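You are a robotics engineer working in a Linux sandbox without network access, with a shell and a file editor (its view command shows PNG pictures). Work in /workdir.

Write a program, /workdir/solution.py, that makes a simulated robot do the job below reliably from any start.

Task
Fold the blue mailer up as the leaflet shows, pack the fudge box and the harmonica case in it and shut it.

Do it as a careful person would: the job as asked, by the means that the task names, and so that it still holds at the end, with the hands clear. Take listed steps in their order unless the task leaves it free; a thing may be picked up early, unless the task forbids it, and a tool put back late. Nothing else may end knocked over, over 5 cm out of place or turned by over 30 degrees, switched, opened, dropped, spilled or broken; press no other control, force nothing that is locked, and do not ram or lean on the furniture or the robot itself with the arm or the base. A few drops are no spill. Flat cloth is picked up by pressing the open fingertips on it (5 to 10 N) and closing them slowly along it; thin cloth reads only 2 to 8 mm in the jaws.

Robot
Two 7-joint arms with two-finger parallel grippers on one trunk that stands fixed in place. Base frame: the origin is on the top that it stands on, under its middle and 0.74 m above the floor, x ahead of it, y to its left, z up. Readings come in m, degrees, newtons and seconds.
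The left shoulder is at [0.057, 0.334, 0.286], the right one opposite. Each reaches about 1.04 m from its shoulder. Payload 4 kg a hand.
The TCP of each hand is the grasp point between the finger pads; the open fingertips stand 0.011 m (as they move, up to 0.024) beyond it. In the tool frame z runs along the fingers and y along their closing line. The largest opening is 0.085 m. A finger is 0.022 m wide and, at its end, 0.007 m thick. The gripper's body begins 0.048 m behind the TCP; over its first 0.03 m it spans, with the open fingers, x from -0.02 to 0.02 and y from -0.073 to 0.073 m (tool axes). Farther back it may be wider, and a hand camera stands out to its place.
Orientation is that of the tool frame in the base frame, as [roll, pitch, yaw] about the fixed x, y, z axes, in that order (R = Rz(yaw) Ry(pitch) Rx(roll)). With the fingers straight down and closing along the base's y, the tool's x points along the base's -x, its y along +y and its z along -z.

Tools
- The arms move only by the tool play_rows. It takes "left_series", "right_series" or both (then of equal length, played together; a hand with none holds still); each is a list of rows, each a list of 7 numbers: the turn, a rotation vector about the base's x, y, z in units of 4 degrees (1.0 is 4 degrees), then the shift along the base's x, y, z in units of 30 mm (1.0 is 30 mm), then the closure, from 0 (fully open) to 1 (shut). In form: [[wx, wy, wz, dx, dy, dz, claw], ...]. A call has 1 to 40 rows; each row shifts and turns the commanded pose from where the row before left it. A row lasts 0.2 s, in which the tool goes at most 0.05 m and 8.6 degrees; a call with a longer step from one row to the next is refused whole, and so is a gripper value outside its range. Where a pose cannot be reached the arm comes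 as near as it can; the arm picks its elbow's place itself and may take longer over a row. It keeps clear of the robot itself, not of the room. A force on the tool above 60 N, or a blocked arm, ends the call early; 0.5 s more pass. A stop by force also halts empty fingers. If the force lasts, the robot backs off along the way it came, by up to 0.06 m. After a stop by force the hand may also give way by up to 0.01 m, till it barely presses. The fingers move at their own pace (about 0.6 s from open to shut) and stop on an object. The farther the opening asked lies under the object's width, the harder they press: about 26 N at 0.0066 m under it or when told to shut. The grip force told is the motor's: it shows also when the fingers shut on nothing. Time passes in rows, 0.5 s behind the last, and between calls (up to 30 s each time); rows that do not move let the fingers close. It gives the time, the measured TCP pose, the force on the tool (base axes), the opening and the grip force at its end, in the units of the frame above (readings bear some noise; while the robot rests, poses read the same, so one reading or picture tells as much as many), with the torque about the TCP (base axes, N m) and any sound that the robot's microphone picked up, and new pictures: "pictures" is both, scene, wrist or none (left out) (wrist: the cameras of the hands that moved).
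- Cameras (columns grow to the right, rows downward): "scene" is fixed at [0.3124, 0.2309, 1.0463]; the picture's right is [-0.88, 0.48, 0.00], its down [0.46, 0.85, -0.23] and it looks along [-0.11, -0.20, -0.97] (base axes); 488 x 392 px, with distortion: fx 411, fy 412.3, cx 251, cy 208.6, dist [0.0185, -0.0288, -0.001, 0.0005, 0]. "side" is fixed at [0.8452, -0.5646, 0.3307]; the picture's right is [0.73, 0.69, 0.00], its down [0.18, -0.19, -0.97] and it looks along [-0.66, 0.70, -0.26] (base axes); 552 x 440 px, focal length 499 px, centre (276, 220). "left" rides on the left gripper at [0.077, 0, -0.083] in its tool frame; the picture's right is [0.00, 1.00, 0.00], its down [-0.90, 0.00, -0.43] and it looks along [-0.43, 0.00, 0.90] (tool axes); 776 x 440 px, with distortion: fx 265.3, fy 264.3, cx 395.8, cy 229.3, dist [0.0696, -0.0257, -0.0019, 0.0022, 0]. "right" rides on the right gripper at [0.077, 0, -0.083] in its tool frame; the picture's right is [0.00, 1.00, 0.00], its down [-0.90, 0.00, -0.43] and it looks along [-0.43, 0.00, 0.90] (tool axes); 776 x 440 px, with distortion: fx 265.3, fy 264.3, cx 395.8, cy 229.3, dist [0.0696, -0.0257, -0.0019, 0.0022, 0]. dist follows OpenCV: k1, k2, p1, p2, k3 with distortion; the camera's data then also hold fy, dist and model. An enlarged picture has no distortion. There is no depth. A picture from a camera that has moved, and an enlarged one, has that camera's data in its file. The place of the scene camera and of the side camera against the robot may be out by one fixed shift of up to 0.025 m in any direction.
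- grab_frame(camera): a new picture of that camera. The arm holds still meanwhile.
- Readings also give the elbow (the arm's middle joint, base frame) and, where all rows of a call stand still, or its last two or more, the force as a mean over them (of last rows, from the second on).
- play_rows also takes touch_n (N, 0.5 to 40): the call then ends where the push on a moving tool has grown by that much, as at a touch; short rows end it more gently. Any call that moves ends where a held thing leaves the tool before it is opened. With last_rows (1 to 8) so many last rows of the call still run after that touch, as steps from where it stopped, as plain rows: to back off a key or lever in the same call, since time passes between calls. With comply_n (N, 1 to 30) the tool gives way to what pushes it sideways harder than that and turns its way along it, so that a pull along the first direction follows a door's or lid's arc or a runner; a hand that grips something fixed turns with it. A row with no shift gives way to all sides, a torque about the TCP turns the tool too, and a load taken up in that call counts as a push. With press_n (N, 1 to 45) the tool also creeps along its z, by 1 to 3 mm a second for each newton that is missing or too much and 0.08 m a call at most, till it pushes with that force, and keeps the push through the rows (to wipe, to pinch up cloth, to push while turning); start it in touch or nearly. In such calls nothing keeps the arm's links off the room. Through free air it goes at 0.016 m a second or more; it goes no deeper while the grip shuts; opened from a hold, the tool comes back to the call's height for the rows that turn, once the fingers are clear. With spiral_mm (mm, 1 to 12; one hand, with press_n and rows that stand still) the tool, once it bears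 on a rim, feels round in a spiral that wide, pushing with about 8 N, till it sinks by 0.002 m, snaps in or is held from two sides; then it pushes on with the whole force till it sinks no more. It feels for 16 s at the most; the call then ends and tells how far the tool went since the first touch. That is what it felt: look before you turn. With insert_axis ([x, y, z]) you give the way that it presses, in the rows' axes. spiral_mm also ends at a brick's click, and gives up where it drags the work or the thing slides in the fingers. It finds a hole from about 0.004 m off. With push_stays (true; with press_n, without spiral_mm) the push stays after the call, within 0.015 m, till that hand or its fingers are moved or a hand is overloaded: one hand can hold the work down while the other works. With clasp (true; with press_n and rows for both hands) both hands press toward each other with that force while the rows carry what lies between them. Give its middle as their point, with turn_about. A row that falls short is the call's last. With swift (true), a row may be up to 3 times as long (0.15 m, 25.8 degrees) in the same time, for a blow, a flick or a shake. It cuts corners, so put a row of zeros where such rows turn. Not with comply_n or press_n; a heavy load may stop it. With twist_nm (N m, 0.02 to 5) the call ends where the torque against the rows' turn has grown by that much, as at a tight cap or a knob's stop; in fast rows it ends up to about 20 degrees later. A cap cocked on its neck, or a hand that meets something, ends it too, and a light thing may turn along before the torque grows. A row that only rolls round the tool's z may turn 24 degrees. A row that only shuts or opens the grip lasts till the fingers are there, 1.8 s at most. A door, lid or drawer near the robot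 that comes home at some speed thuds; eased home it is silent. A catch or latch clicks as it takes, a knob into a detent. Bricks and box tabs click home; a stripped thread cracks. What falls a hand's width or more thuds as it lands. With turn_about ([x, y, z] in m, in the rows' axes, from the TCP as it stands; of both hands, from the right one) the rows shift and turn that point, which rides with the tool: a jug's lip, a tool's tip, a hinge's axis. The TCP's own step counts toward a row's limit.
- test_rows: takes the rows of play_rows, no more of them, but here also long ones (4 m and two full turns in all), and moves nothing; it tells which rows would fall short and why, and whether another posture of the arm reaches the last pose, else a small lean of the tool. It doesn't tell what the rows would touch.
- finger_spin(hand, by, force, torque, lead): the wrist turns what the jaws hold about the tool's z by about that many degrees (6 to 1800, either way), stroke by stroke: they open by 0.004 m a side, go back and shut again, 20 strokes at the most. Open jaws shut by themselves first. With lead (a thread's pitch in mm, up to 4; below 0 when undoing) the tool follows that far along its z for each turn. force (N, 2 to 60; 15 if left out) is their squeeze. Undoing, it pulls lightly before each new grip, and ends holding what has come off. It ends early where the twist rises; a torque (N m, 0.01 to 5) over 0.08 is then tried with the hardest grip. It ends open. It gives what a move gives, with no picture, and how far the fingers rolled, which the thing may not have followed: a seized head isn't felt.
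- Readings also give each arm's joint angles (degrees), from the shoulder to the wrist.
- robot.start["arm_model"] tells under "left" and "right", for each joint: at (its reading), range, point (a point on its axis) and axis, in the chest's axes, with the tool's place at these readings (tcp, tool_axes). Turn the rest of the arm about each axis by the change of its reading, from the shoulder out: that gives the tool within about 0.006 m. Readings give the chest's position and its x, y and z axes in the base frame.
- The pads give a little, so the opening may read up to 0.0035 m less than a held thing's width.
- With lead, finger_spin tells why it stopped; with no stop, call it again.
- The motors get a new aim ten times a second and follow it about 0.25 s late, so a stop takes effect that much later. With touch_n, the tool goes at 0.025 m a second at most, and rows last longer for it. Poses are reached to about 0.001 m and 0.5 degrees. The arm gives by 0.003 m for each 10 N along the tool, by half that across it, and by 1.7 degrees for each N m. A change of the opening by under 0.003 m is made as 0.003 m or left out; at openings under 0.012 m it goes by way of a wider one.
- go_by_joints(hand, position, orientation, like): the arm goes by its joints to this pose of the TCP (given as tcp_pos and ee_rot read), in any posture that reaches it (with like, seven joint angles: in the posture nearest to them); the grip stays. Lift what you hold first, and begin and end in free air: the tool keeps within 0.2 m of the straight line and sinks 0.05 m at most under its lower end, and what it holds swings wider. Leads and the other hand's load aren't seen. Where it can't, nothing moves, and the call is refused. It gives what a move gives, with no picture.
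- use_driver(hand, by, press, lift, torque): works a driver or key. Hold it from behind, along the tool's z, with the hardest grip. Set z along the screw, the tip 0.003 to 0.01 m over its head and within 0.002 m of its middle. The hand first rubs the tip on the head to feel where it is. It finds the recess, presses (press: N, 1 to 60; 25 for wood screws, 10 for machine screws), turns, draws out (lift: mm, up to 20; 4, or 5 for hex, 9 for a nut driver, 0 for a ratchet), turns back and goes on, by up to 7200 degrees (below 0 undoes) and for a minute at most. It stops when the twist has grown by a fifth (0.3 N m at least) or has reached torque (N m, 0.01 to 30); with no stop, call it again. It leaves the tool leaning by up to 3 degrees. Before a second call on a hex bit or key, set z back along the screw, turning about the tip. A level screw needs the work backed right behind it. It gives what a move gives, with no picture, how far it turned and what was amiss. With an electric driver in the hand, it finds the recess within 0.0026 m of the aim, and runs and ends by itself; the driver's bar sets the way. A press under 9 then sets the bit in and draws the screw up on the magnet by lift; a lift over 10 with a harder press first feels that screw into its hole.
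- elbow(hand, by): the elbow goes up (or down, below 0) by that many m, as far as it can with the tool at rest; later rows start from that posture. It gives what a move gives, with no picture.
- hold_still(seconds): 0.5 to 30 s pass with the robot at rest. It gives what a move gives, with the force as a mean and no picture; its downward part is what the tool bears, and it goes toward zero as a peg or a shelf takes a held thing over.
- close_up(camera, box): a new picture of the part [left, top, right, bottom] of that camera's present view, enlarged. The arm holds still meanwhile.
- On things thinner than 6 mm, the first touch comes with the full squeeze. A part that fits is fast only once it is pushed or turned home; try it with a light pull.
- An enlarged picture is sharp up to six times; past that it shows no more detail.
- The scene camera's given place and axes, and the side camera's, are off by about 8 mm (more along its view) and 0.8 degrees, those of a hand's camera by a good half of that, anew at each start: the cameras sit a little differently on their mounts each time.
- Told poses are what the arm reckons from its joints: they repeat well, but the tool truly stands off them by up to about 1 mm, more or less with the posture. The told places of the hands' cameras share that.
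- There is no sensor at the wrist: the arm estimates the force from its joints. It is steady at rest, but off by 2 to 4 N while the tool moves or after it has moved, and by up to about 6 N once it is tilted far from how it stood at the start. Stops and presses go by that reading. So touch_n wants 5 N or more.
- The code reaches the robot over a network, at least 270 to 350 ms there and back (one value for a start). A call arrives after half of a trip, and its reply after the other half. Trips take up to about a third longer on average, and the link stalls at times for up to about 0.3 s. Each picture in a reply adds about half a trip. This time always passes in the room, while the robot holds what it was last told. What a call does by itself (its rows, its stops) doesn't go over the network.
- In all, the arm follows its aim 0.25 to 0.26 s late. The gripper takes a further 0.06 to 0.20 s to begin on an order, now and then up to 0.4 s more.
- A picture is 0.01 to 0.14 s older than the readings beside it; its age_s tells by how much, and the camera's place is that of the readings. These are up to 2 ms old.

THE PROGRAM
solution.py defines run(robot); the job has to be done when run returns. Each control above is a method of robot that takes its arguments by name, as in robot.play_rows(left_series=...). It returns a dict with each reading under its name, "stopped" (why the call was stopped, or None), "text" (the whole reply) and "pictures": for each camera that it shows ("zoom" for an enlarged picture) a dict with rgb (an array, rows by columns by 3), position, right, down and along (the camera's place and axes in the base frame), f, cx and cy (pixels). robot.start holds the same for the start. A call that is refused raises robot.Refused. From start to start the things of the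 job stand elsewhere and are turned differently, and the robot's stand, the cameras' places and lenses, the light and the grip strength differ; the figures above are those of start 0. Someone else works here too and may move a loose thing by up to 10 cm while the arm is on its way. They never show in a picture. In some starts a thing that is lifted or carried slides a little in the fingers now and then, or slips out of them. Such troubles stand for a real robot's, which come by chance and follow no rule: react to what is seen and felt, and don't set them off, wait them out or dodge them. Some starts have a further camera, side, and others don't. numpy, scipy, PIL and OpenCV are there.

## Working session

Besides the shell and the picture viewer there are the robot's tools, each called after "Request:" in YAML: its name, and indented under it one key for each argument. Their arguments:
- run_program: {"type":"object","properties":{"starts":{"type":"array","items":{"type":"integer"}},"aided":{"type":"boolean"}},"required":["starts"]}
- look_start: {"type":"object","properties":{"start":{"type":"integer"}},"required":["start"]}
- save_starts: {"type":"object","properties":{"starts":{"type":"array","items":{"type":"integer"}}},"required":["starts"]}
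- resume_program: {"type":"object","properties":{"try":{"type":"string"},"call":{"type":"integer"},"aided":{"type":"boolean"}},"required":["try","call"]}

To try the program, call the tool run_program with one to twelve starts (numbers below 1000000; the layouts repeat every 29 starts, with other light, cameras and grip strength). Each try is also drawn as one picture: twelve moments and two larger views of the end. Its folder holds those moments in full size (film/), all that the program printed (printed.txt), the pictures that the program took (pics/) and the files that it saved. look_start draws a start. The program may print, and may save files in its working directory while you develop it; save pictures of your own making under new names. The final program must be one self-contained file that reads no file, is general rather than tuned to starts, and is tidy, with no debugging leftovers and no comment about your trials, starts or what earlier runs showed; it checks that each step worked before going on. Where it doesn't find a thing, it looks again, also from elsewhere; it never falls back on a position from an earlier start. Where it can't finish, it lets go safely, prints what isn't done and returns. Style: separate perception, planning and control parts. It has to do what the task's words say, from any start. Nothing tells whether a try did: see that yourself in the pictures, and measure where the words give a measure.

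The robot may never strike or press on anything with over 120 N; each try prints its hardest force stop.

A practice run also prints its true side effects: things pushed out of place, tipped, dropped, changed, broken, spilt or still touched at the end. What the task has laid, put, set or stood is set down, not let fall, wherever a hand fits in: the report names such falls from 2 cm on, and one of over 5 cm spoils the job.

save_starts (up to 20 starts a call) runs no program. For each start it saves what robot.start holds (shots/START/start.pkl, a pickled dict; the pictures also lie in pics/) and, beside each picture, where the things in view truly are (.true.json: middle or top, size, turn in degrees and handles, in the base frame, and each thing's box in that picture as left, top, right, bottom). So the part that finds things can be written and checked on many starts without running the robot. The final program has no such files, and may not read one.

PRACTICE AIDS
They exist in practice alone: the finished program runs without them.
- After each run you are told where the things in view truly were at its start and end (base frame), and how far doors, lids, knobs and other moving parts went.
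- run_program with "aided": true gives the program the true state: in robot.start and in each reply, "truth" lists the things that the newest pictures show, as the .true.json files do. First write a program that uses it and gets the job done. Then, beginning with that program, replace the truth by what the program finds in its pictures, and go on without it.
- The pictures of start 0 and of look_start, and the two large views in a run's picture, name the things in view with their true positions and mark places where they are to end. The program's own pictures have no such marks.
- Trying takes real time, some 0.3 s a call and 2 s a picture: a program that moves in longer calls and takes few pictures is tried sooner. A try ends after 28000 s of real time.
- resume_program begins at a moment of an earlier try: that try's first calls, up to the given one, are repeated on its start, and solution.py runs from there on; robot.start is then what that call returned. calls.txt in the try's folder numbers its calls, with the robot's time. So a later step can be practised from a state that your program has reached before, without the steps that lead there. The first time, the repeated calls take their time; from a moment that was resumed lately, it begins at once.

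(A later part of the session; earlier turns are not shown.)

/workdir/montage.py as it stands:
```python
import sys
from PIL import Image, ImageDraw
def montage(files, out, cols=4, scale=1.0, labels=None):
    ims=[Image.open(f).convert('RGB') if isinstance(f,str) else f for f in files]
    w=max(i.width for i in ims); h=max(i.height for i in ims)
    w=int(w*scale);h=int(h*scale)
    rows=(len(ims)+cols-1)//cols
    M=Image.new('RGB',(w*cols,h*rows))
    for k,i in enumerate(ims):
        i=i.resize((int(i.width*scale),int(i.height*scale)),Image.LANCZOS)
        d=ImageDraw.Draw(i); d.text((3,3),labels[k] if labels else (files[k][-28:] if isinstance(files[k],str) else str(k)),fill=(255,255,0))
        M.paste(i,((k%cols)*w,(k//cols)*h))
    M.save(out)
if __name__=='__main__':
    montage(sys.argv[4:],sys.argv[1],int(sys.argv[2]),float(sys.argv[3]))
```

View /workdir/v/d.png

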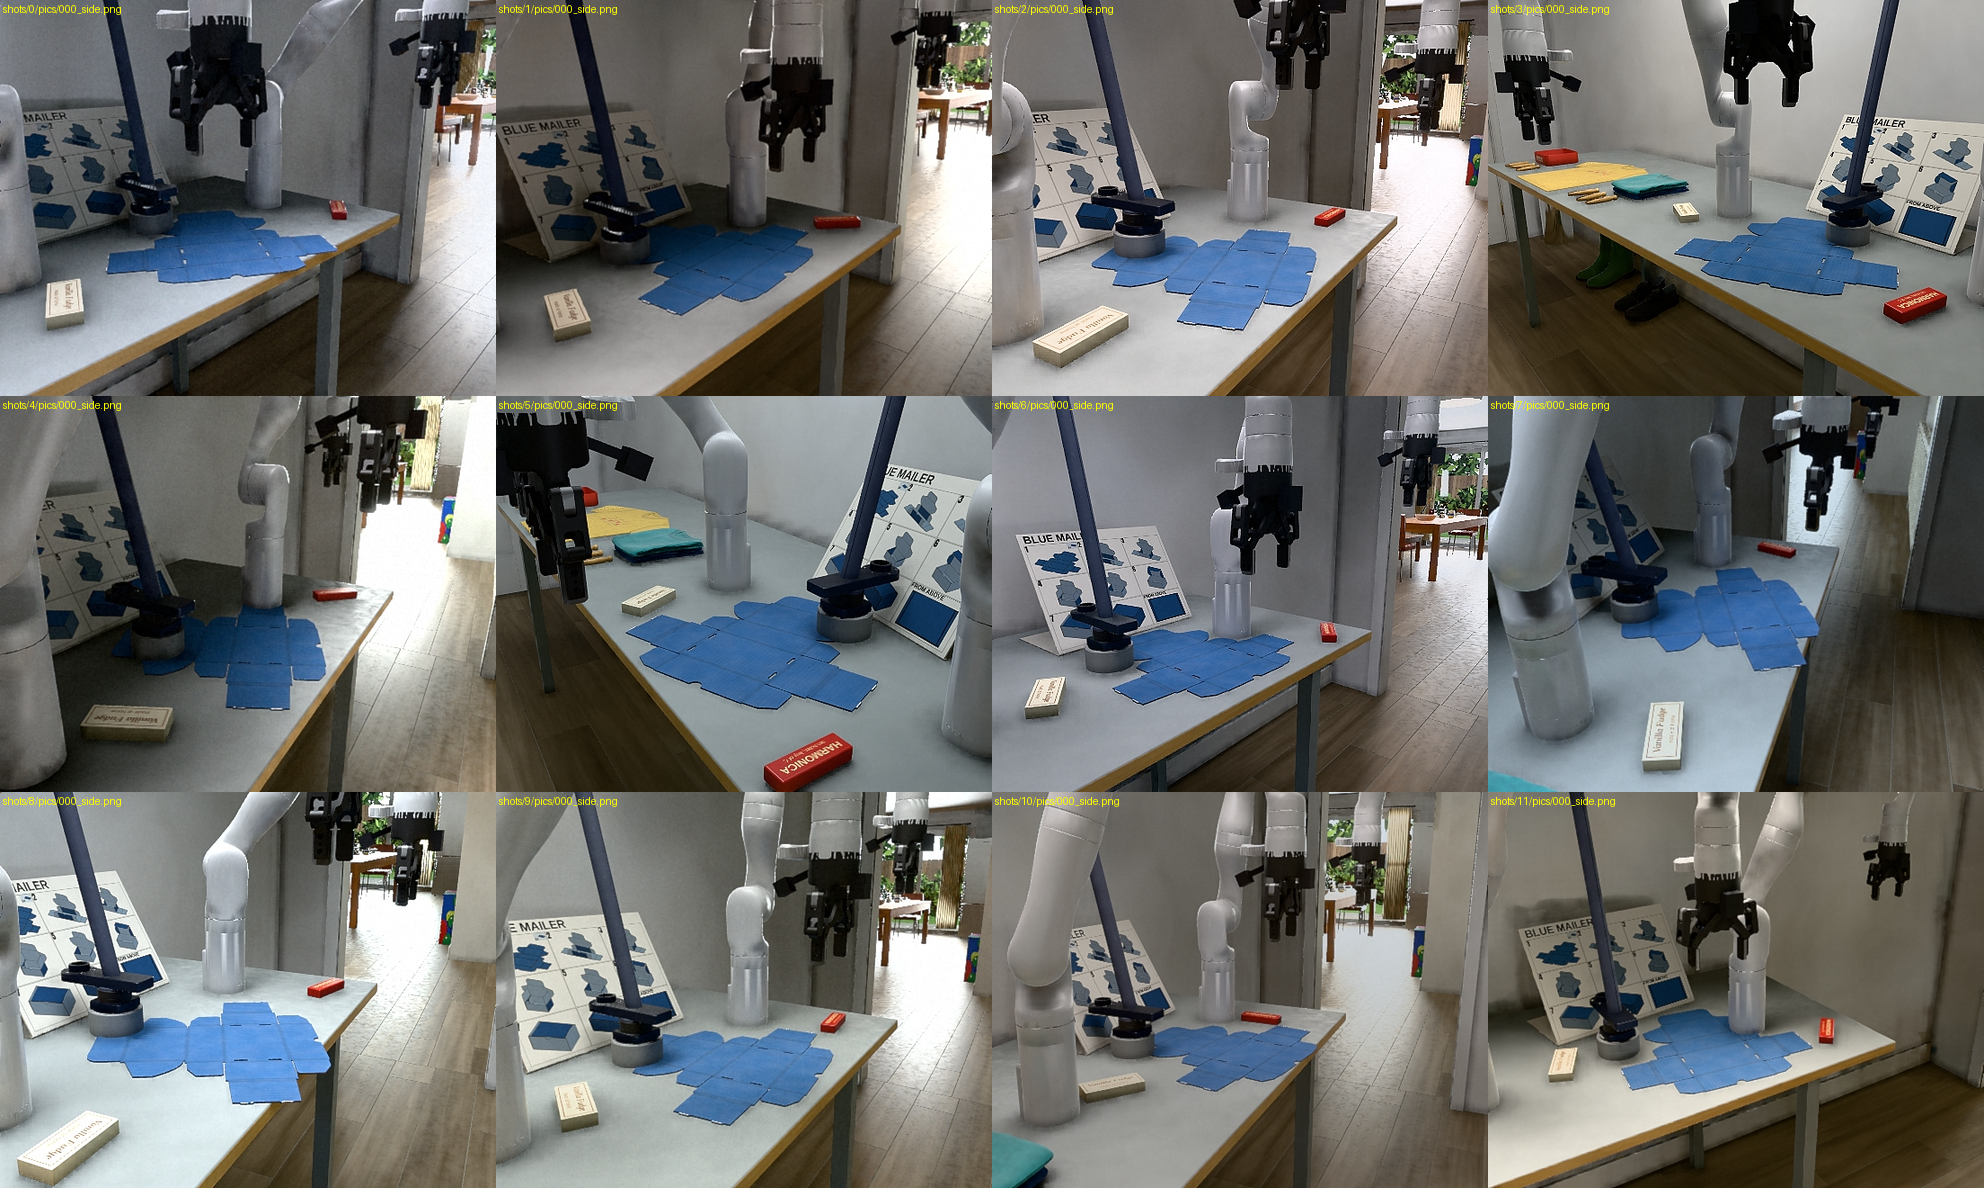

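```bash
cd /workdir; cat > solution.py <<'E'
import numpy as np
from PIL import Image
def run(robot):
    def cu(cam, box, name):
        r=robot.close_up(camera=cam, box=box)
        p=r['pictures']['zoom']
        print(name, p['rgb'].shape, {k:v for k,v in p.items() if k!='rgb'})
        Image.fromarray(p['rgb']).save(name+'.png')
    print(robot.start.get('truth'))
    cu('scene',[260,0,488,170],'leaf_all')
    cu('scene',[270,10,380,100],'leaf_a')
    cu('scene',[360,20,470,110],'leaf_b')
    cu('scene',[265,65,375,155],'leaf_c')
    cu('scene',[350,70,460,160],'leaf_d')
    cu('scene',[185,145,410,335],'blank')
    print([m for m in dir(robot) if not m.startswith('_')])
E
```

```text
(no output)
```

Request:
run_program:
  starts: [21]
  aided: true

```text
start 21: the program ran to its end; ended at 3 s after 6 calls; force stops 0; side effects: none; picture: runs/003_start21/film.png
truly, at the start (base frame, m): blue mailer middle [0.109, 0.151, 0.002], turned 88.0 degrees; fudge box middle [0.102, -0.195, 0.011], turned 158.0 degrees; blue mailer inside top [0.105, 0.151, 0.003], turned 88.0 degrees; harmonica case middle [0.004, 0.445, 0.011], turned -157.0 degrees; blue mailer left front ear middle [0.191, 0.039, 0.002], turned to -0.0 degrees (shut 90.0, open 0.0); blue mailer front wall middle [0.195, 0.148, 0.002], turned to 0.0 degrees (shut 90.0, open 0.0); blue mailer left outer wall middle [0.105, 0.03, 0.002], turned to -0.0 degrees (shut 90.0, open 0.0); blue mailer right front ear middle [0.197, 0.257, 0.002], turned to -0.0 degrees (shut 90.0, open 0.0); blue mailer left wall top middle [0.104, -0.006, 0.002], turned to 0.0 degrees (shut 90.0, open 0.0); blue mailer left inner wall middle [0.103, -0.041, 0.002], turned to 0.0 degrees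 (shut 90.0, open 0.0); blue mailer right inner wall middle [0.114, 0.343, 0.002], turned to 0.0 degrees (shut 90.0, open 0.0); blue mailer right wall top middle [0.113, 0.307, 0.002], turned to 0.0 degrees (shut 90.0, open 0.0); blue mailer right outer wall middle [0.112, 0.272, 0.002], turned to -0.0 degrees (shut 90.0, open 0.0)
truly, at the end (base frame, m): blue mailer middle [0.109, 0.151, 0.002], turned 88.0 degrees; fudge box middle [0.102, -0.195, 0.011], turned 158.0 degrees; blue mailer inside top [0.105, 0.151, 0.003], turned 88.0 degrees; harmonica case middle [0.004, 0.445, 0.011], turned -157.0 degrees; blue mailer left front ear middle [0.191, 0.039, 0.002], turned to -0.0 degrees (shut 90.0, open 0.0); blue mailer front wall middle [0.195, 0.148, 0.002], turned to 0.0 degrees (shut 90.0, open 0.0); blue mailer left outer wall middle [0.105, 0.03, 0.002], turned to -0.0 degrees (shut 90.0, open 0.0); blue mailer right front ear middle [0.197, 0.257, 0.002], turned to -0.0 degrees (shut 90.0, open 0.0); blue mailer left wall top middle [0.104, -0.006, 0.002], turned to 0.0 degrees (shut 90.0, open 0.0); blue mailer left inner wall middle [0.103, -0.041, 0.002], turned to 0.0 degrees (shut 90.0, open 0.0); blue mailer right inner wall middle [0.114, 0.343, 0.002], turned to 0.0 degrees (shut 90.0, open 0.0); blue mailer right wall top middle [0.113, 0.307, 0.002], turned to 0.0 degrees (shut 90.0, open 0.0); blue mailer right outer wall middle [0.112, 0.272, 0.002], turned to -0.0 degrees (shut 90.0, open 0.0)
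truly, parts that move: blue mailer left front ear turns from 90 (shut) to 0 (open) degrees: -0 at the start, -0 to -0 on the way, -0 at the end; blue mailer front wall turns from 90 (shut) to 0 (open) degrees: 0 at the start, 0 to 0 on the way, 0 at the end; blue mailer left outer wall turns from 90 (shut) to 0 (open) degrees: -0 at the start, -0 to -0 on the way, -0 at the end; blue mailer right front ear turns from 90 (shut) to 0 (open) degrees: -0 at the start, -0 to -0 on the way, -0 at the end; blue mailer left wall top turns from 90 (shut) to 0 (open) degrees: 0 at the start, 0 to 0 on the way, 0 at the end; blue mailer left inner wall turns from 90 (shut) to 0 (open) degrees: 0 at the start, 0 to 0 on the way, 0 at the end; blue mailer right inner wall turns from 90 (shut) to 0 (open) degrees: 0 at the start, 0 to 0 on the way, 0 at the end; blue mailer right wall top turns from 90 (shut) to 0 (open) degrees: 0 at the start, 0 to 0 on the way, 0 at the end
': 'turns', 'axis': [-1.0, 0.03, 0.0], 'pivot': [0.104, -0.003, 0.002], 'now': 0.0, 'shut_open': [90.0, 0.0]}, {'name': 'blue mailer left inner wall', 'centre': [0.103, -0.041, 0.002], 'handles': [[0.103, -0.066, 0.002]], 'moves': 'turns', 'axis': [-1.0, 0.03, 0.0], 'pivot': [0.104, -0.009, 0.002], 'now': 0.0, 'shut_open': [90.0, 0.0]}, {'name': 'blue mailer right inner wall', 'centre': [0.114, 0.343, 0.002], 'handles': [[0.115, 0.367, 0.002]], 'moves': 'turns', 'axis': [1.0, -0.03, 0.0], 'pivot': [0.113, 0.311, 0.002], 'now': 0.0, 'shut_open': [90.0, 0.0]}, {'name': 'blue mailer right wall top', 'centre': [0.113, 0.307, 0.002], 'moves': 'turns', 'axis': [1.0, -0.03, 0.0], 'pivot': [0.113, 0.304, 0.002], 'now': 0.0, 'shut_open': [90.0, 0.0]}, {'name': 'blue mailer right outer wall', 'centre': [0.112, 0.272, 0.002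], 'moves': 'turns', 'axis': [1.0, -0.03, 0.0], 'pivot': [0.111, 0.239, 0.002], 'now': -0.0, 'shut_open': [90.0, 0.0]}]
leaf_all (392, 488, 3) {'position': array([0.3899, 0.0757, 1.0114]), 'right': array([-0.0871,  0.9962,  0.    ]), 'down': array([ 0.9233,  0.0808, -0.3755]), 'along': array([-0.3741, -0.0327, -0.9268]), 'f': 998.4, 'cx': -19.4, 'cy': 447.2, 'age_s': 0.05}
leaf_a (392, 488, 3) {'position': array([0.3899, 0.0757, 1.0114]), 'right': array([-0.0871,  0.9962,  0.    ]), 'down': array([ 0.9233,  0.0808, -0.3755]), 'along': array([-0.3741, -0.0327, -0.9268]), 'f': 2037.4, 'cx': -79.3, 'cy': 864.8, 'age_s': 0.085}
leaf_b (392, 488, 3) {'position': array([0.3899, 0.0757, 1.0114]), 'right': array([-0.0871,  0.9962,  0.    ]), 'down': array([ 0.9233,  0.0808, -0.3755]), 'along': array([-0.3741, -0.0327, -0.9268]), 'f': 2035.4, 'cx': -471.5, 'cy': 819.9, 'age_s': 0.034}
leaf_c (392, 488, 3) {'position': array([0.3899, 0.0757, 1.0114]), 'right': array([-0.0871,  0.9962,  0.    ]), 'down': array([ 0.9233,  0.0808, -0.3755]), 'along': array([-0.3741, -0.0327, -0.9268]), 'f': 2033.5, 'cx': -57.2, 'cy': 625.0, 'age_s': 0.039}
leaf_d (392, 488, 3) {'position': array([0.3899, 0.0757, 1.0114]), 'right': array([-0.0871,  0.9962,  0.    ]), 'down': array([ 0.9233,  0.0808, -0.3755]), 'along': array([-0.3741, -0.0327, -0.9268]), 'f': 2033.5, 'cx': -427.8, 'cy': 602.5, 'age_s': 0.044}
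blank (392, 488, 3) {'position': array([0.3899, 0.0757, 1.0114]), 'right': array([-0.0871,  0.9962,  0.    ]), 'down': array([ 0.9233,  0.0808, -0.3755]), 'along': array([-0.3741, -0.0327, -0.9268]), 'f': 961.7, 'cx': 148.0, 'cy': 131.0, 'age_s': 0.05}
['Refused', 'start']
```

```bash
cd /workdir; ls -R runs/003_start21; cd runs/003_start21; python3 ../../montage.py ../../v/a.png 3 1.35 $(find . -name "leaf_*.png" | sort) $(find . -name blank.png)
```

```text
runs/003_start21:
blank.png
calls.txt
film
film.png
leaf_a.png
leaf_all.png
leaf_b.png
leaf_c.png
leaf_d.png
pics
printed.txt
solution.py

runs/003_start21/film:
00_0s.png
01_0s.png
02_0s.png
03_0s.png
04_0s.png
05_0s.png
06_3s.png
07_3s.png
08_3s.png
09_3s.png
10_3s.png
11_3s.png

runs/003_start21/pics:
000_left.json
000_left.png
000_right.json
000_right.png
000_scene.json
000_scene.png
000_side.json
000_side.png
001_zoom.json
001_zoom.png
002_zoom.json
002_zoom.png
003_zoom.json
003_zoom.png
004_zoom.json
004_zoom.png
005_zoom.json
005_zoom.png
006_zoom.json
006_zoom.png
```

View /workdir/v/a.png

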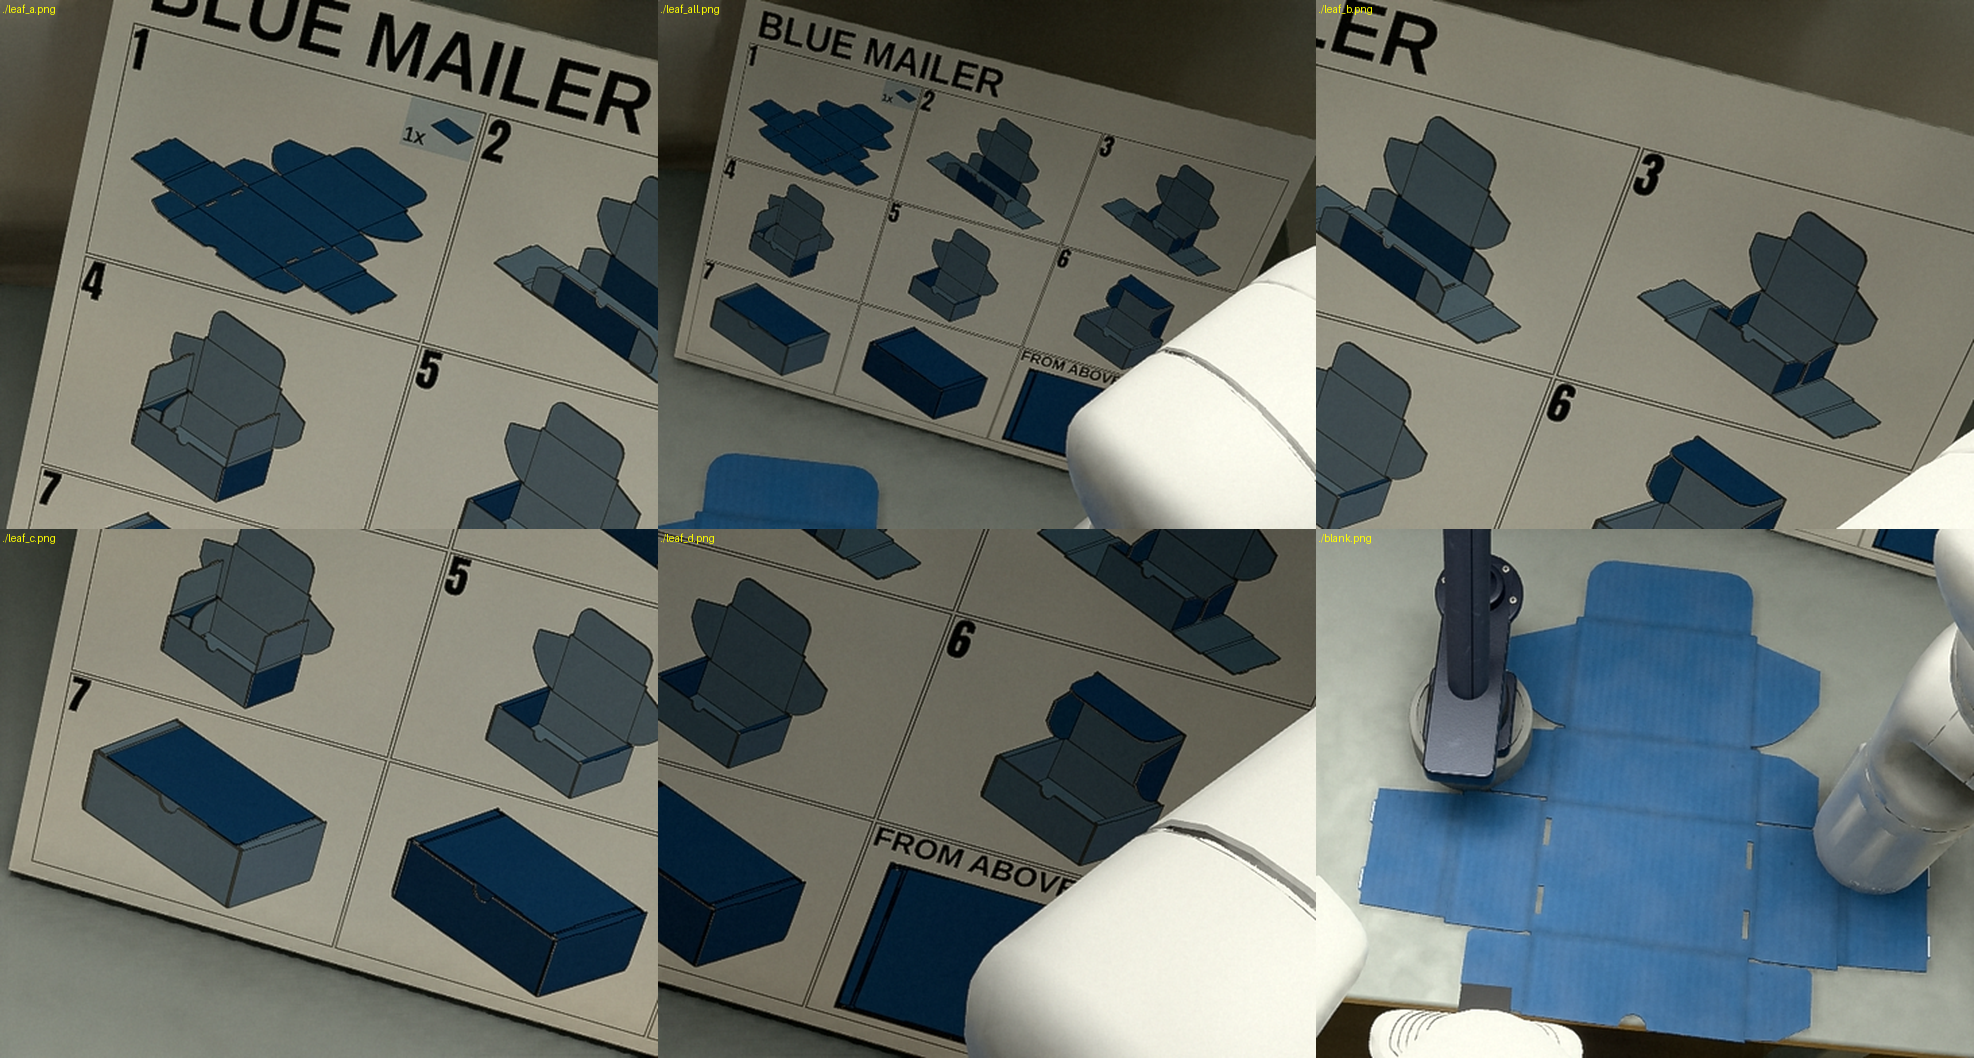

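```bash
cd /workdir; python3 - <<'E'
import json,glob,numpy as np,collections
acc=collections.defaultdict(list)
for f in glob.glob('shots/*/pics/*.true.json'):
    t=json.load(open(f))['things']
    m=[x for x in t if x['name']=='blue mailer']
    if not m: continue
    m=m[0]; c=np.array(m['centre'][:2]); a=np.radians(m['yaw'])
    u=np.array([np.cos(a),np.sin(a)]); v=np.array([-u[1],u[0]])
    for x in t:
        if x['name'].startswith('blue mailer '):
            for k in ('centre','pivot','top'):
                if k in x: p=np.array(x[k][:2])-c; acc[(x['name'],k)].append([p@u,p@v,x[k][2]])
            if 'handles' in x: p=np.array(x['handles'][0][:2])-c; acc[(x['name'],'handle')].append([p@u,p@v,0])
            if 'axis' in x: p=np.array(x['axis'][:2]); acc[(x['name'],'axis')].append([p@u,p@v,0])
        else: acc[(x['name'],'n')].append([0,0,0])
for k in sorted(acc): print(k,len(acc[k]),np.round(np.mean(acc[k],0)*1000,1))
E
python3 -c "import mujoco" ; python3 -c "import matplotlib"; python3 -c "import numba"; which gcc g++ cc
```

```text
('blue mailer', 'n') 128 [0. 0. 0.]
('blue mailer back wall', 'axis') 96 [1000.9   -1.7    0. ]
('blue mailer back wall', 'centre') 96 [-0.  86.8  2. ]
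('blue mailer back wall', 'pivot') 96 [-0.1 53.8  2. ]
('blue mailer front wall', 'axis') 128 [-1000.6     1.1     0. ]
('blue mailer front wall', 'centre') 128 [ -0.3 -86.1   2. ]
('blue mailer front wall', 'pivot') 128 [ -0.2 -54.    2. ]
('blue mailer inside', 'top') 128 [-0.1  4.   3. ]
('blue mailer left back ear', 'axis') 96 [   1.1 1000.3    0. ]
('blue mailer left back ear', 'centre') 96 [-108.8   85.3    2. ]
('blue mailer left back ear', 'handle') 96 [-126.9   81.6    0. ]
('blue mailer left back ear', 'pivot') 96 [-85.   87.4   2. ]
('blue mailer left front ear', 'axis') 128 [   1.1 1000.6    0. ]
('blue mailer left front ear', 'centre') 128 [-109.  -85.    2.]
('blue mailer left front ear', 'handle') 128 [-127.2  -81.1    0. ]
('blue mailer left front ear', 'pivot') 128 [-85.2 -87.1   2. ]
('blue mailer left inner wall', 'axis') 120 [8.0000e-01 1.0004e+03 0.0000e+00]
('blue mailer left inner wall', 'centre') 120 [-1.922e+02  1.000e-01  2.000e+00]
('blue mailer left inner wall', 'handle') 120 [-2.165e+02  2.000e-01  0.000e+00]
('blue mailer left inner wall', 'pivot') 120 [-160.2    0.2    2. ]
('blue mailer left lid wing', 'axis') 28 [9.0000e-01 1.0001e+03 0.0000e+00]
('blue mailer left lid wing', 'centre') 28 [-100.7  171.6    2. ]
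('blue mailer left lid wing', 'handle') 28 [-124.8  181.6    0. ]
('blue mailer left lid wing', 'pivot') 28 [-76.9 169.8   2. ]
('blue mailer left outer wall', 'axis') 128 [   1.1 1000.6    0. ]
('blue mailer left outer wall', 'centre') 128 [-1.212e+02  1.000e-01  2.000e+00]
('blue mailer left outer wall', 'pivot') 128 [-88.3   0.1   2. ]
('blue mailer left wall top', 'axis') 128 [   1.1 1000.6    0. ]
('blue mailer left wall top', 'centre') 128 [-157.    0.    2.]
('blue mailer left wall top', 'pivot') 128 [-1.535e+02  1.000e-01  2.000e+00]
('blue mailer lid', 'axis') 8 [9.983e+02 5.000e-01 0.000e+00]
('blue mailer lid', 'centre') 8 [1.000e-01 1.719e+02 2.000e+00]
('blue mailer lid', 'pivot') 8 [  0.3 119.4   2. ]
('blue mailer right back ear', 'axis') 72 [-8.0000e-01 -1.0015e+03  0.0000e+00]
('blue mailer right back ear', 'centre') 72 [108.5  85.1   2. ]
('blue mailer right back ear', 'handle') 72 [126.8  81.2   0. ]
('blue mailer right back ear', 'pivot') 72 [84.7 87.3  2. ]
('blue mailer right front ear', 'axis') 128 [   -1.1 -1000.6     0. ]
('blue mailer right front ear', 'centre') 128 [108.5 -85.2   2. ]
('blue mailer right front ear', 'handle') 128 [126.7 -81.5   0. ]
('blue mailer right front ear', 'pivot') 128 [ 84.6 -87.4   2. ]
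('blue mailer right inner wall', 'axis') 96 [   -1.2 -1001.      0. ]
('blue mailer right inner wall', 'centre') 96 [191.9  -0.2   2. ]
('blue mailer right inner wall', 'handle') 96 [216.1  -0.3   0. ]
('blue mailer right inner wall', 'pivot') 96 [159.9  -0.2   2. ]
('blue mailer right lid wing', 'axis') 8 [   -1.9 -1004.1     0. ]
('blue mailer right lid wing', 'centre') 8 [101.  171.3   2. ]
('blue mailer right lid wing', 'handle') 8 [125.3 181.6   0. ]
('blue mailer right lid wing', 'pivot') 8 [ 77.4 169.6   2. ]
('blue mailer right outer wall', 'axis') 120 [   -1.1 -1000.5     0. ]
('blue mailer right outer wall', 'centre') 120 [120.9  -0.2   2. ]
('blue mailer right outer wall', 'pivot') 120 [88.2 -0.1  2. ]
('blue mailer right wall top', 'axis') 100 [   -1.3 -1000.7     0. ]
('blue mailer right wall top', 'centre') 100 [156.7  -0.2   2. ]
('blue mailer right wall top', 'pivot') 100 [153.1  -0.2   2. ]
('fudge box', 'n') 128 [0. 0. 0.]
('harmonica case', 'n') 128 [0. 0. 0.]
('peg', 'n') 16 [0. 0. 0.]Traceback (most recent call last):
  File "<string>", line 1, in <module>
    import matplotlib
ModuleNotFoundError: No module named 'matplotlib'
Traceback (most recent call last):
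  File "<string>", line 1, in <module>
    import numba
ModuleNotFoundError: No module named 'numba'
which: no gcc in (/usr/local/sbin:/usr/local/bin:/usr/sbin:/usr/bin:/sbin:/bin)
which: no g++ in (/usr/local/sbin:/usr/local/bin:/usr/sbin:/usr/bin:/sbin:/bin)
which: no cc in (/usr/local/sbin:/usr/local/bin:/usr/sbin:/usr/bin:/sbin:/bin)
```

```bash
cd /workdir; mkdir -p dev; cat > dev/lib0.py <<'E'
import numpy as np
from PIL import Image
from scipy.spatial.transform import Rotation as Rot
np.set_printoptions(precision=4, suppress=True, linewidth=200)
A=lambda *a: np.array(a,float)
def unit(v): v=np.asarray(v,float); return v/np.linalg.norm(v)
def rot(axis,deg): return Rot.from_rotvec(unit(axis)*np.radians(deg)).as_matrix()
def frame(z,x):
    z=unit(z); x=unit(np.asarray(x,float)-np.dot(x,z)*z); return np.column_stack([x,np.cross(z,x),z])
class Bot:
    def __init__(s,robot):
        s.r=robot; s.last=robot.start; s.cmd={}; s.claw={}; s.n=0; s.truth={}
        s.sync(); s.note(robot.start)
        for h in ('left','right'): s.claw[h]=float(np.clip(1-s.last[h+'_opening']/0.085,0,1))
    def pose(s,h): return A(*s.last[h+'_tcp_pos']), Rot.from_euler('xyz',s.last[h+'_ee_rot'],degrees=True).as_matrix()
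    def sync(s,hs=('left','right')):
        for h in hs: s.cmd[h]=s.pose(h)
    def note(s,r):
        if 'left_tcp_pos' in r: s.last=r
        t=r.get('truth')
        if t:
            for x in (t['things'] if isinstance(t,dict) else t): s.truth[x['name'].replace('blue mailer ','')]=x
            s.seen=[x['name'].replace('blue mailer ','') for x in (t['things'] if isinstance(t,dict) else t)]
    def M(s):
        m=s.truth['blue mailer']; R=rot([0,0,1],m['yaw']); return A(m['centre'][0],m['centre'][1],0),R
    def show(s,tag=''):
        m=s.truth['blue mailer']
        ab=lambda n:''.join(w[0] for w in n.split()).upper() if ' ' in n else n
        print(f"[{s.n}] {tag} t={s.last['time']} M={m['centre']} yaw={m['yaw']} tilt={m.get('tilt')} "+' '.join(f"{ab(n)}={s.truth[n]['now']:.0f}" for n in sorted(s.seen) if 'now' in s.truth[n] and abs(s.truth[n]['now'])>0.6))
    def st(s,h):
        l=s.last; print(f"   {h} p={l[h+'_tcp_pos']} r={l[h+'_ee_rot']} F={l[h+'_ft_force']} T={l[h+'_ft_torque']} op={l[h+'_opening']} g={l[h+'_grasp_force']} q={l[h+'_joint angles']} stop={l['stopped']}")
    def rows(s,h,way,step=0.04,turn=8):
        p,R=s.cmd[h]; c=s.claw[h]; out=[]
        for w in way:
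            p2=p if w[0] is None else np.asarray(w[0],float); R2=R if len(w)<2 or w[1] is None else w[1]; c=c if len(w)<3 or w[2] is None else w[2]
            rv=np.degrees(Rot.from_matrix(R2@R.T).as_rotvec())
            n=max(1,int(np.ceil(max(np.linalg.norm(p2-p)/step,np.linalg.norm(rv)/turn)-1e-6)))
            out+=[list(rv/n/4)+list((p2-p)/n/0.03)+[c]]*n; p,R=p2,R2
        return out,(p,R),c
    def go(s,left=None,right=None,step=0.04,turn=8,**kw):
        ser={}; 
        for h,w in (('left',left),('right',right)):
            if w is not None:
                if isinstance(w,tuple): w=[w]
                ser[h],s.cmd[h],s.claw[h]=s.rows(h,w,step,turn)
        n=max(len(v) for v in ser.values())
        for h in ser: ser[h]+= [[0]*6+[s.claw[h]]]*(n-len(ser[h]))
        for i in range(0,n,40):
            k=dict(kw)
            if i+40<n: k.pop('pictures',None)
            r=s.r.play_rows(**{h+'_series':[[float(x) for x in row] for row in v[i:i+40]] for h,v in ser.items()},**k); s.n+=1; s.note(r)
            if r['stopped']: print('   STOP',r['stopped']); s.sync(ser); break
        return r
    def pic(s,cam,name=None):
        r=s.r.grab_frame(camera=cam); s.n+=1; s.note(r); p=r['pictures'][cam]
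        if name: Image.fromarray(p['rgb']).save(name+'.png')
        return p
    def zoom(s,cam,pt,half,name):
        p=s.cams[cam]; d=np.asarray(pt)-p['position']; z=d@p['along']; u=p['cx']+p['f']*(d@p['right'])/z; v=p['cy']+p['f']*(d@p['down'])/z; h=p['f']*half/z
        H,W=p['rgb'].shape[:2]
        box=[int(max(0,u-h)),int(max(0,v-h*0.8)),int(min(W,u+h)),int(min(H,v+h*0.8))]
        r=s.r.close_up(camera=cam,box=box); s.n+=1; s.note(r); Image.fromarray(r['pictures']['zoom']['rgb']).save(name+'.png')
E
cat > dev/e1.py <<'E'
def run(robot):
    b=Bot(robot); b.cams=robot.start['pictures']; b.show('start')
    o,R=b.M(); W=lambda x,y,z:o+R@A(x,y,z)
    D=frame([0,0,-1],[-1,0,0])
    r=b.go(left=(W(0,0,0.25),D,1),right=(A(0.35,-0.3,0.25),D),pictures='both'); b.st('left'); b.st('right'); print(r['text']); print(r.keys())
    r=b.go(left=(W(0,0,0.045),D,1)); b.st('left'); b.show()
    r=b.go(left=(W(0,0,0.01),D,1),step=0.002,touch_n=5); b.st('left'); print(r['text'])
    r=b.go(left=[(None,)]*4); b.st('left')
    p=b.cmd['left'][0]
    r=b.go(left=[(p-A(0,0,0.002),)]+[(None,)]*4); b.st('left')
    r=b.go(left=[(None,)]*4); b.st('left')
    p=b.cmd['left'][0]
    r=b.go(left=[(p+A(0.01,0,0),)]+[(None,)]*3,step=0.005); b.st('left'); b.show('drag1')
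    r=b.go(left=[(p+A(0.03,0,0),)]+[(None,)]*3,step=0.005); b.st('left'); b.show('drag2')
    r=b.go(left=[(p+A(0.03,0.05,0),)]+[(None,)]*3,step=0.005,pictures='both'); b.st('left'); b.show('drag3')
    b.zoom('side',W(0,0,0.03),0.12,'z1')
    p=b.cmd['left'][0]
    r=b.go(left=[(p+A(0,0,0.1),)]); b.st('left'); b.show('up')
E
cat > mk.sh <<'E'
#!/bin/bash
cd /workdir; cat "$@" > solution.py; python3 -m py_compile solution.py && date
E
chmod +x mk.sh; ./mk.sh dev/lib0.py dev/e1.py
```

```text
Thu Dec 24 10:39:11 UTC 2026
```

Request:
run_program:
  starts: [12]
  aided: true

```text
start 12: the program ran to its end; ended at 23 s after 11 calls; force stops 0; side effects: none; picture: runs/004_start12/film.png
truly, at the start (base frame, m): blue mailer middle [0.217, -0.021, 0.002], turned 88.0 degrees; fudge box middle [0.185, -0.355, 0.011], turned 39.0 degrees; blue mailer inside top [0.213, -0.021, 0.003], turned 88.0 degrees; harmonica case middle [0.286, 0.326, 0.011], turned 147.0 degrees; blue mailer left front ear middle [0.299, -0.132, 0.002], turned to -0.0 degrees (shut 90.0, open 0.0); blue mailer right front ear middle [0.305, 0.085, 0.002], turned to -0.0 degrees (shut 90.0, open 0.0); blue mailer left inner wall middle [0.212, -0.213, 0.002], turned to 0.0 degrees (shut 90.0, open 0.0); blue mailer left wall top middle [0.213, -0.178, 0.002], turned to 0.0 degrees (shut 90.0, open 0.0); blue mailer right inner wall middle [0.223, 0.171, 0.002], turned to 0.0 degrees (shut 90.0, open 0.0); blue mailer right wall top middle [0.222, 0.136, 0.002], turned to 0.0 degrees (shut 90.0, open 0.0); blue mailer right outer wall middle [0.221, 0.1, 0.002], turned to -0.0 degrees (shut 90.0, open 0.0); blue mailer front wall middle [0.303, -0.024, 0.002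], turned to 0.0 degrees (shut 90.0, open 0.0); blue mailer left outer wall middle [0.214, -0.142, 0.002], turned to -0.0 degrees (shut 90.0, open 0.0); blue mailer right back ear middle [0.135, 0.09, 0.002], turned to 0.0 degrees (shut 90.0, open 0.0); blue mailer left back ear middle [0.129, -0.127, 0.002], turned to 0.0 degrees (shut 90.0, open 0.0)
truly, at the end (base frame, m): blue mailer middle [0.232, -0.001, 0.002], turned 90.0 degrees; fudge box middle [0.185, -0.355, 0.011], turned 39.0 degrees; blue mailer inside top [0.228, -0.001, 0.003], turned 90.0 degrees; harmonica case middle [0.286, 0.326, 0.011], turned 147.0 degrees; blue mailer front wall middle [0.318, -0.002, 0.002], turned to 0.1 degrees (shut 90.0, open 0.0); blue mailer right outer wall middle [0.233, 0.12, 0.002], turned to 0.0 degrees (shut 90.0, open 0.0); blue mailer right front ear middle [0.318, 0.107, 0.002], turned to 0.0 degrees (shut 90.0, open 0.0); blue mailer back wall middle [0.146, -0.001, 0.002], turned to -0.0 degrees (shut 90.0, open 0.0); blue mailer right back ear middle [0.148, 0.108, 0.002], turned to 0.0 degrees (shut 90.0, open 0.0); blue mailer right wall top middle [0.233, 0.155, 0.002], turned to -0.0 degrees (shut 90.0, open 0.0); blue mailer left outer wall middle [0.231, -0.122, 0.002], turned to 0.0 degrees (shut 90.0, open 0.0); blue mailer left front ear middle [0.317, -0.111, 0.002], turned to 0.0 degrees (shut 90.0, open 0.0); blue mailer right inner wall middle [0.233, 0.191, 0.002], turned to -0.0 degrees (shut 90.0, open 0.0); blue mailer left back ear middle [0.146, -0.11, 0.002], turned to 0.0 degrees (shut 90.0, open 0.0); blue mailer lid middle [0.061, 0.0, 0.002], turned to 0.0 degrees (shut 90.0, open 0.0); blue mailer left wall top middle [0.231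, -0.158, 0.002], turned to 0.0 degrees (shut 90.0, open 0.0)
truly, parts that move: blue mailer left front ear turns from 90 (shut) to 0 (open) degrees: -0 at the start, -0 to -0 on the way, 0 at the end; blue mailer right front ear turns from 90 (shut) to 0 (open) degrees: -0 at the start, -0 to -0 on the way, 0 at the end; blue mailer left inner wall turns from 90 (shut) to 0 (open) degrees: 0 at the start, 0 to 0 on the way, 0 at the end; blue mailer left wall top turns from 90 (shut) to 0 (open) degrees: 0 at the start, 0 to 0 on the way, 0 at the end; blue mailer right inner wall turns from 90 (shut) to 0 (open) degrees: 0 at the start, 0 to 0 on the way, -0 at the end; blue mailer right wall top turns from 90 (shut) to 0 (open) degrees: 0 at the start, 0 to 0 on the way, -0 at the end; blue mailer right outer wall turns from 90 (shut) to 0 (open) degrees: -0 at the start, -0 to -0 on the way, 0 at the end; blue mailer front wall turns from 90 (shut) to 0 (open) degrees: 0 at the start, 0 to 0.1 on the way, 0.1 at the end
): the force on the tool changed by as much as was asked; the commanded pose now lies on the row's line, as far along as the tool got
time: 7.9
left_tcp_pos: [0.2163, -0.0208, 0.0271]
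left_ee_rot: [-179.9, -0.1, -179.9]
left_ft_force: [0.1, -1.2, 0.8]
left_ft_torque: [0.07, -0.08, -0.23]
left_opening: 0.0
left_grasp_force: 24.8
left_joint angles: [46.5, 40.8, -27.3, 117.6, 36.5, 30.0, 79.4]
left_elbow: [0.2522, 0.1368, 0.6063]
right_tcp_pos: [0.3506, -0.3, 0.25]
right_ee_rot: [180.0, 0.0, 179.9]
right_ft_force: [0.2, 1.6, -1.3]
right_ft_torque: [-0.33, -0.11, -0.08]
right_opening: 0.0852
right_grasp_force: 0.0
right_joint angles: [-59.9, 36.9, -101.2, 114.4, 37.2, 77.0, 126.2]
right_elbow: [0.173, -0.5511, 0.6259]
left joints allow a turn about the tool's z of: [130.0, -340.0]
chest position: [-0.0002, -0.0001, 0.2856]
chest axes: [[1.0, 0.0, 0.0], [0.0, 1.0, 0.0], [0.0, 0.0, 1.0]]
stopped in row 11 (left hand): the force on the tool changed by as much as was asked; the commanded pose now lies on the row's line, as far along as the tool got
   left p=[0.2163, -0.0208, 0.0271] r=[-179.9, -0.1, -179.9] F=[0.0, -1.0, 0.8] T=[0.1, -0.09, -0.25] op=0.0 g=25.0 q=[46.5, 40.8, -27.3, 117.6, 36.5, 30.0, 79.4] stop=None
   left p=[0.2163, -0.0209, 0.0269] r=[-179.9, -0.1, -179.9] F=[-0.4, -0.1, 5.1] T=[0.13, -0.08, -0.23] op=0.0 g=25.7 q=[46.5, 40.8, -27.3, 117.7, 36.6, 30.0, 79.3] stop=None
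   left p=[0.2163, -0.0209, 0.0269] r=[-179.9, -0.1, -179.9] F=[-0.4, 0.0, 5.1] T=[0.09, -0.07, -0.22] op=0.0 g=25.2 q=[46.5, 40.8, -27.3, 117.7, 36.6, 30.0, 79.4] stop=None
   left p=[0.2256, -0.0212, 0.0266] r=[-179.8, -0.2, 180.0] F=[-3.3, -1.3, 5.2] T=[0.11, -0.25, -0.15] op=0.0 g=24.9 q=[44.9, 41.1, -27.7, 116.9, 36.6, 30.4, 80.9] stop=None
[7] drag1 t=14.6 M=[0.221, -0.021, 0.002] yaw=88.0 tilt=0 
   left p=[0.2461, -0.0208, 0.0266] r=[180.0, -0.2, 180.0] F=[-2.9, 1.0, 6.3] T=[0.02, 0.01, 0.1] op=0.0 g=25.0 q=[42.0, 42.0, -28.4, 115.1, 36.6, 32.0, 83.8] stop=None
[8] drag2 t=16.8 M=[0.231, -0.021, 0.002] yaw=88.0 tilt=0 
   left p=[0.2472, 0.0279, 0.0268] r=[-179.8, 0.0, -179.9] F=[-0.8, -3.8, 4.4] T=[0.28, -0.02, -0.07] op=0.0 g=24.9 q=[38.5, 38.8, -26.9, 123.2, 39.3, 26.3, 83.7] stop=None
[9] drag3 t=20.2 M=[0.232, -0.002, 0.002] yaw=90.0 tilt=0 
   left p=[0.2463, 0.03, 0.1241] r=[-179.9, 0.0, -179.9] F=[0.5, -1.1, -1.4] T=[0.17, -0.13, -0.29] op=0.0 g=25.7 q=[27.3, 27.7, -41.2, 118.3, 26.5, 43.2, 94.9] stop=None
[11] up t=22.4 M=[0.232, -0.001, 0.002] yaw=90.0 tilt=0
```

View /workdir/runs/004_start12/film.png

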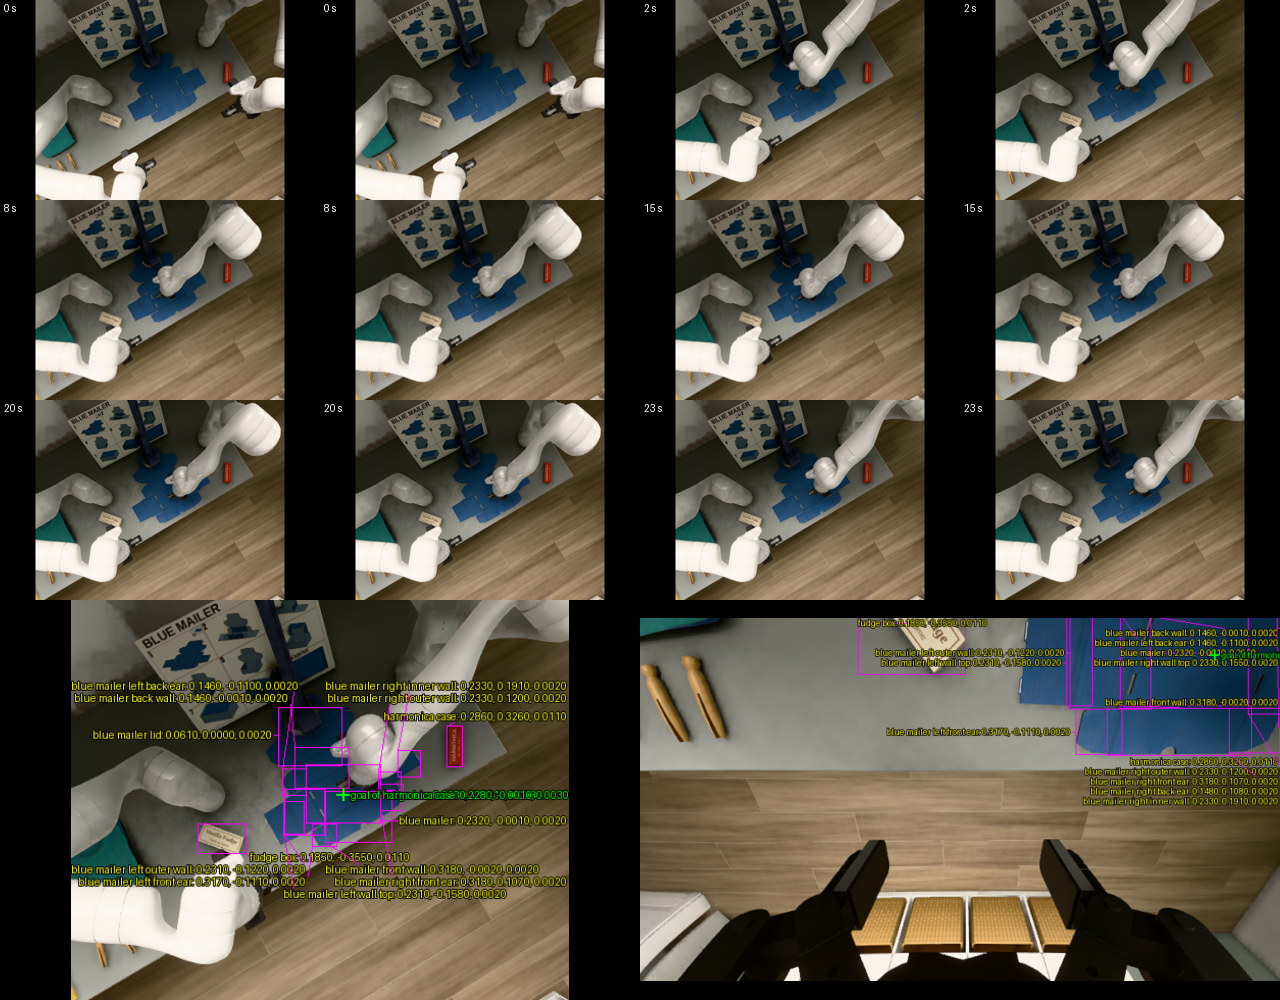

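```bash
cd /workdir/runs/004_start12; head -c 1500 printed.txt; cat calls.txt | cut -c1-200; ls pics; python3 ../../montage.py ../../v/a.png 2 1.25 pics/001_left.png pics/002_left.png z1.png pics/002_scene.png
```

```text
[0] start t=0.0 M=[0.217, -0.021, 0.002] yaw=88.0 tilt=0 
   left p=[0.2166, -0.0206, 0.2495] r=[-180.0, -0.1, 180.0] F=[0.6, -0.6, -0.5] T=[0.01, -0.03, -0.12] op=0.0 g=26.0 q=[32.2, 19.2, -44.2, 100.6, 14.4, 66.1, 99.3] stop=None
   right p=[0.3506, -0.3001, 0.25] r=[180.0, 0.0, 179.9] F=[0.2, 1.4, -1.1] T=[-0.31, -0.12, -0.07] op=0.0852 g=0.2 q=[-59.9, 36.9, -101.2, 114.4, 37.2, 77.1, 126.2] stop=None
time: 2.4
left_tcp_pos: [0.2166, -0.0206, 0.2495]
left_ee_rot: [-180.0, -0.1, 180.0]
left_ft_force: [0.6, -0.6, -0.5]
left_ft_torque: [0.01, -0.03, -0.12]
left_opening: 0.0
left_grasp_force: 26.0
left_joint angles: [32.2, 19.2, -44.2, 100.6, 14.4, 66.1, 99.3]
left_elbow: [0.177, 0.2649, 0.685]
right_tcp_pos: [0.3506, -0.3001, 0.25]
right_ee_rot: [180.0, 0.0, 179.9]
right_ft_force: [0.2, 1.4, -1.1]
right_ft_torque: [-0.31, -0.12, -0.07]
right_opening: 0.0852
right_grasp_force: 0.2
right_joint angles: [-59.9, 36.9, -101.2, 114.4, 37.2, 77.1, 126.2]
right_elbow: [0.173, -0.5511, 0.6259]
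left joints allow a turn about the tool's z of: [130.0, -290.0]
right joints allow a turn about the tool's z of: [340.0, -90.0]
chest position: [-0.0002, -0.0001, 0.2856]
chest axes: [[1.0, 0.0, 0.0], [0.0, 1.0, 0.0], [0.0, 0.0, 1.0]]
dict_keys(['stopped', 'text', 'time', 'left_tcp_pos', 'left_ee_rot', 'left_ft_force', 'left_ft_torque', 'left_opening', 'left_grasp_force', 'left_joint angles', 'left_elbow', 'right_tcp_pos', 'right_ee_rot', 'right_ft_force', 'right_ft_torque', 'right_opening', 'rig1 2.4 s play_rows
2 4.8 s play_rows
3 7.9 s play_rows
4 9.5 s play_rows
5 11.3 s play_rows
6 12.8 s play_rows
7 14.6 s play_rows
8 16.8 s play_rows
9 20.2 s play_rows
10 20.8 s close_up
11 22.4 s play_rows
000_left.json
000_left.png
000_right.json
000_right.png
000_scene.json
000_scene.png
000_side.json
000_side.png
001_left.json
001_left.png
001_right.json
001_right.png
001_scene.json
001_scene.png
011_left.json
011_left.png
011_scene.json
011_scene.png
012_zoom.json
012_zoom.pngTraceback (most recent call last):
  File "/workdir/runs/004_start12/../../montage.py", line 15, in <module>
    montage(sys.argv[4:],sys.argv[1],int(sys.argv[2]),float(sys.argv[3]))
    ~~~~~~~^^^^^^^^^^^^^^^^^^^^^^^^^^^^^^^^^^^^^^^^^^^^^^^^^^^^^^^^^^^^^^
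  File "/workdir/runs/004_start12/../../montage.py", line 4, in montage
    ims=[Image.open(f).convert('RGB') if isinstance(f,str) else f for f in files]
         ~~~~~~~~~~^^^
    fp = builtins.open(filename, "rb")
FileNotFoundError: [Errno 2] No such file or directory: 'pics/002_left.png'
```

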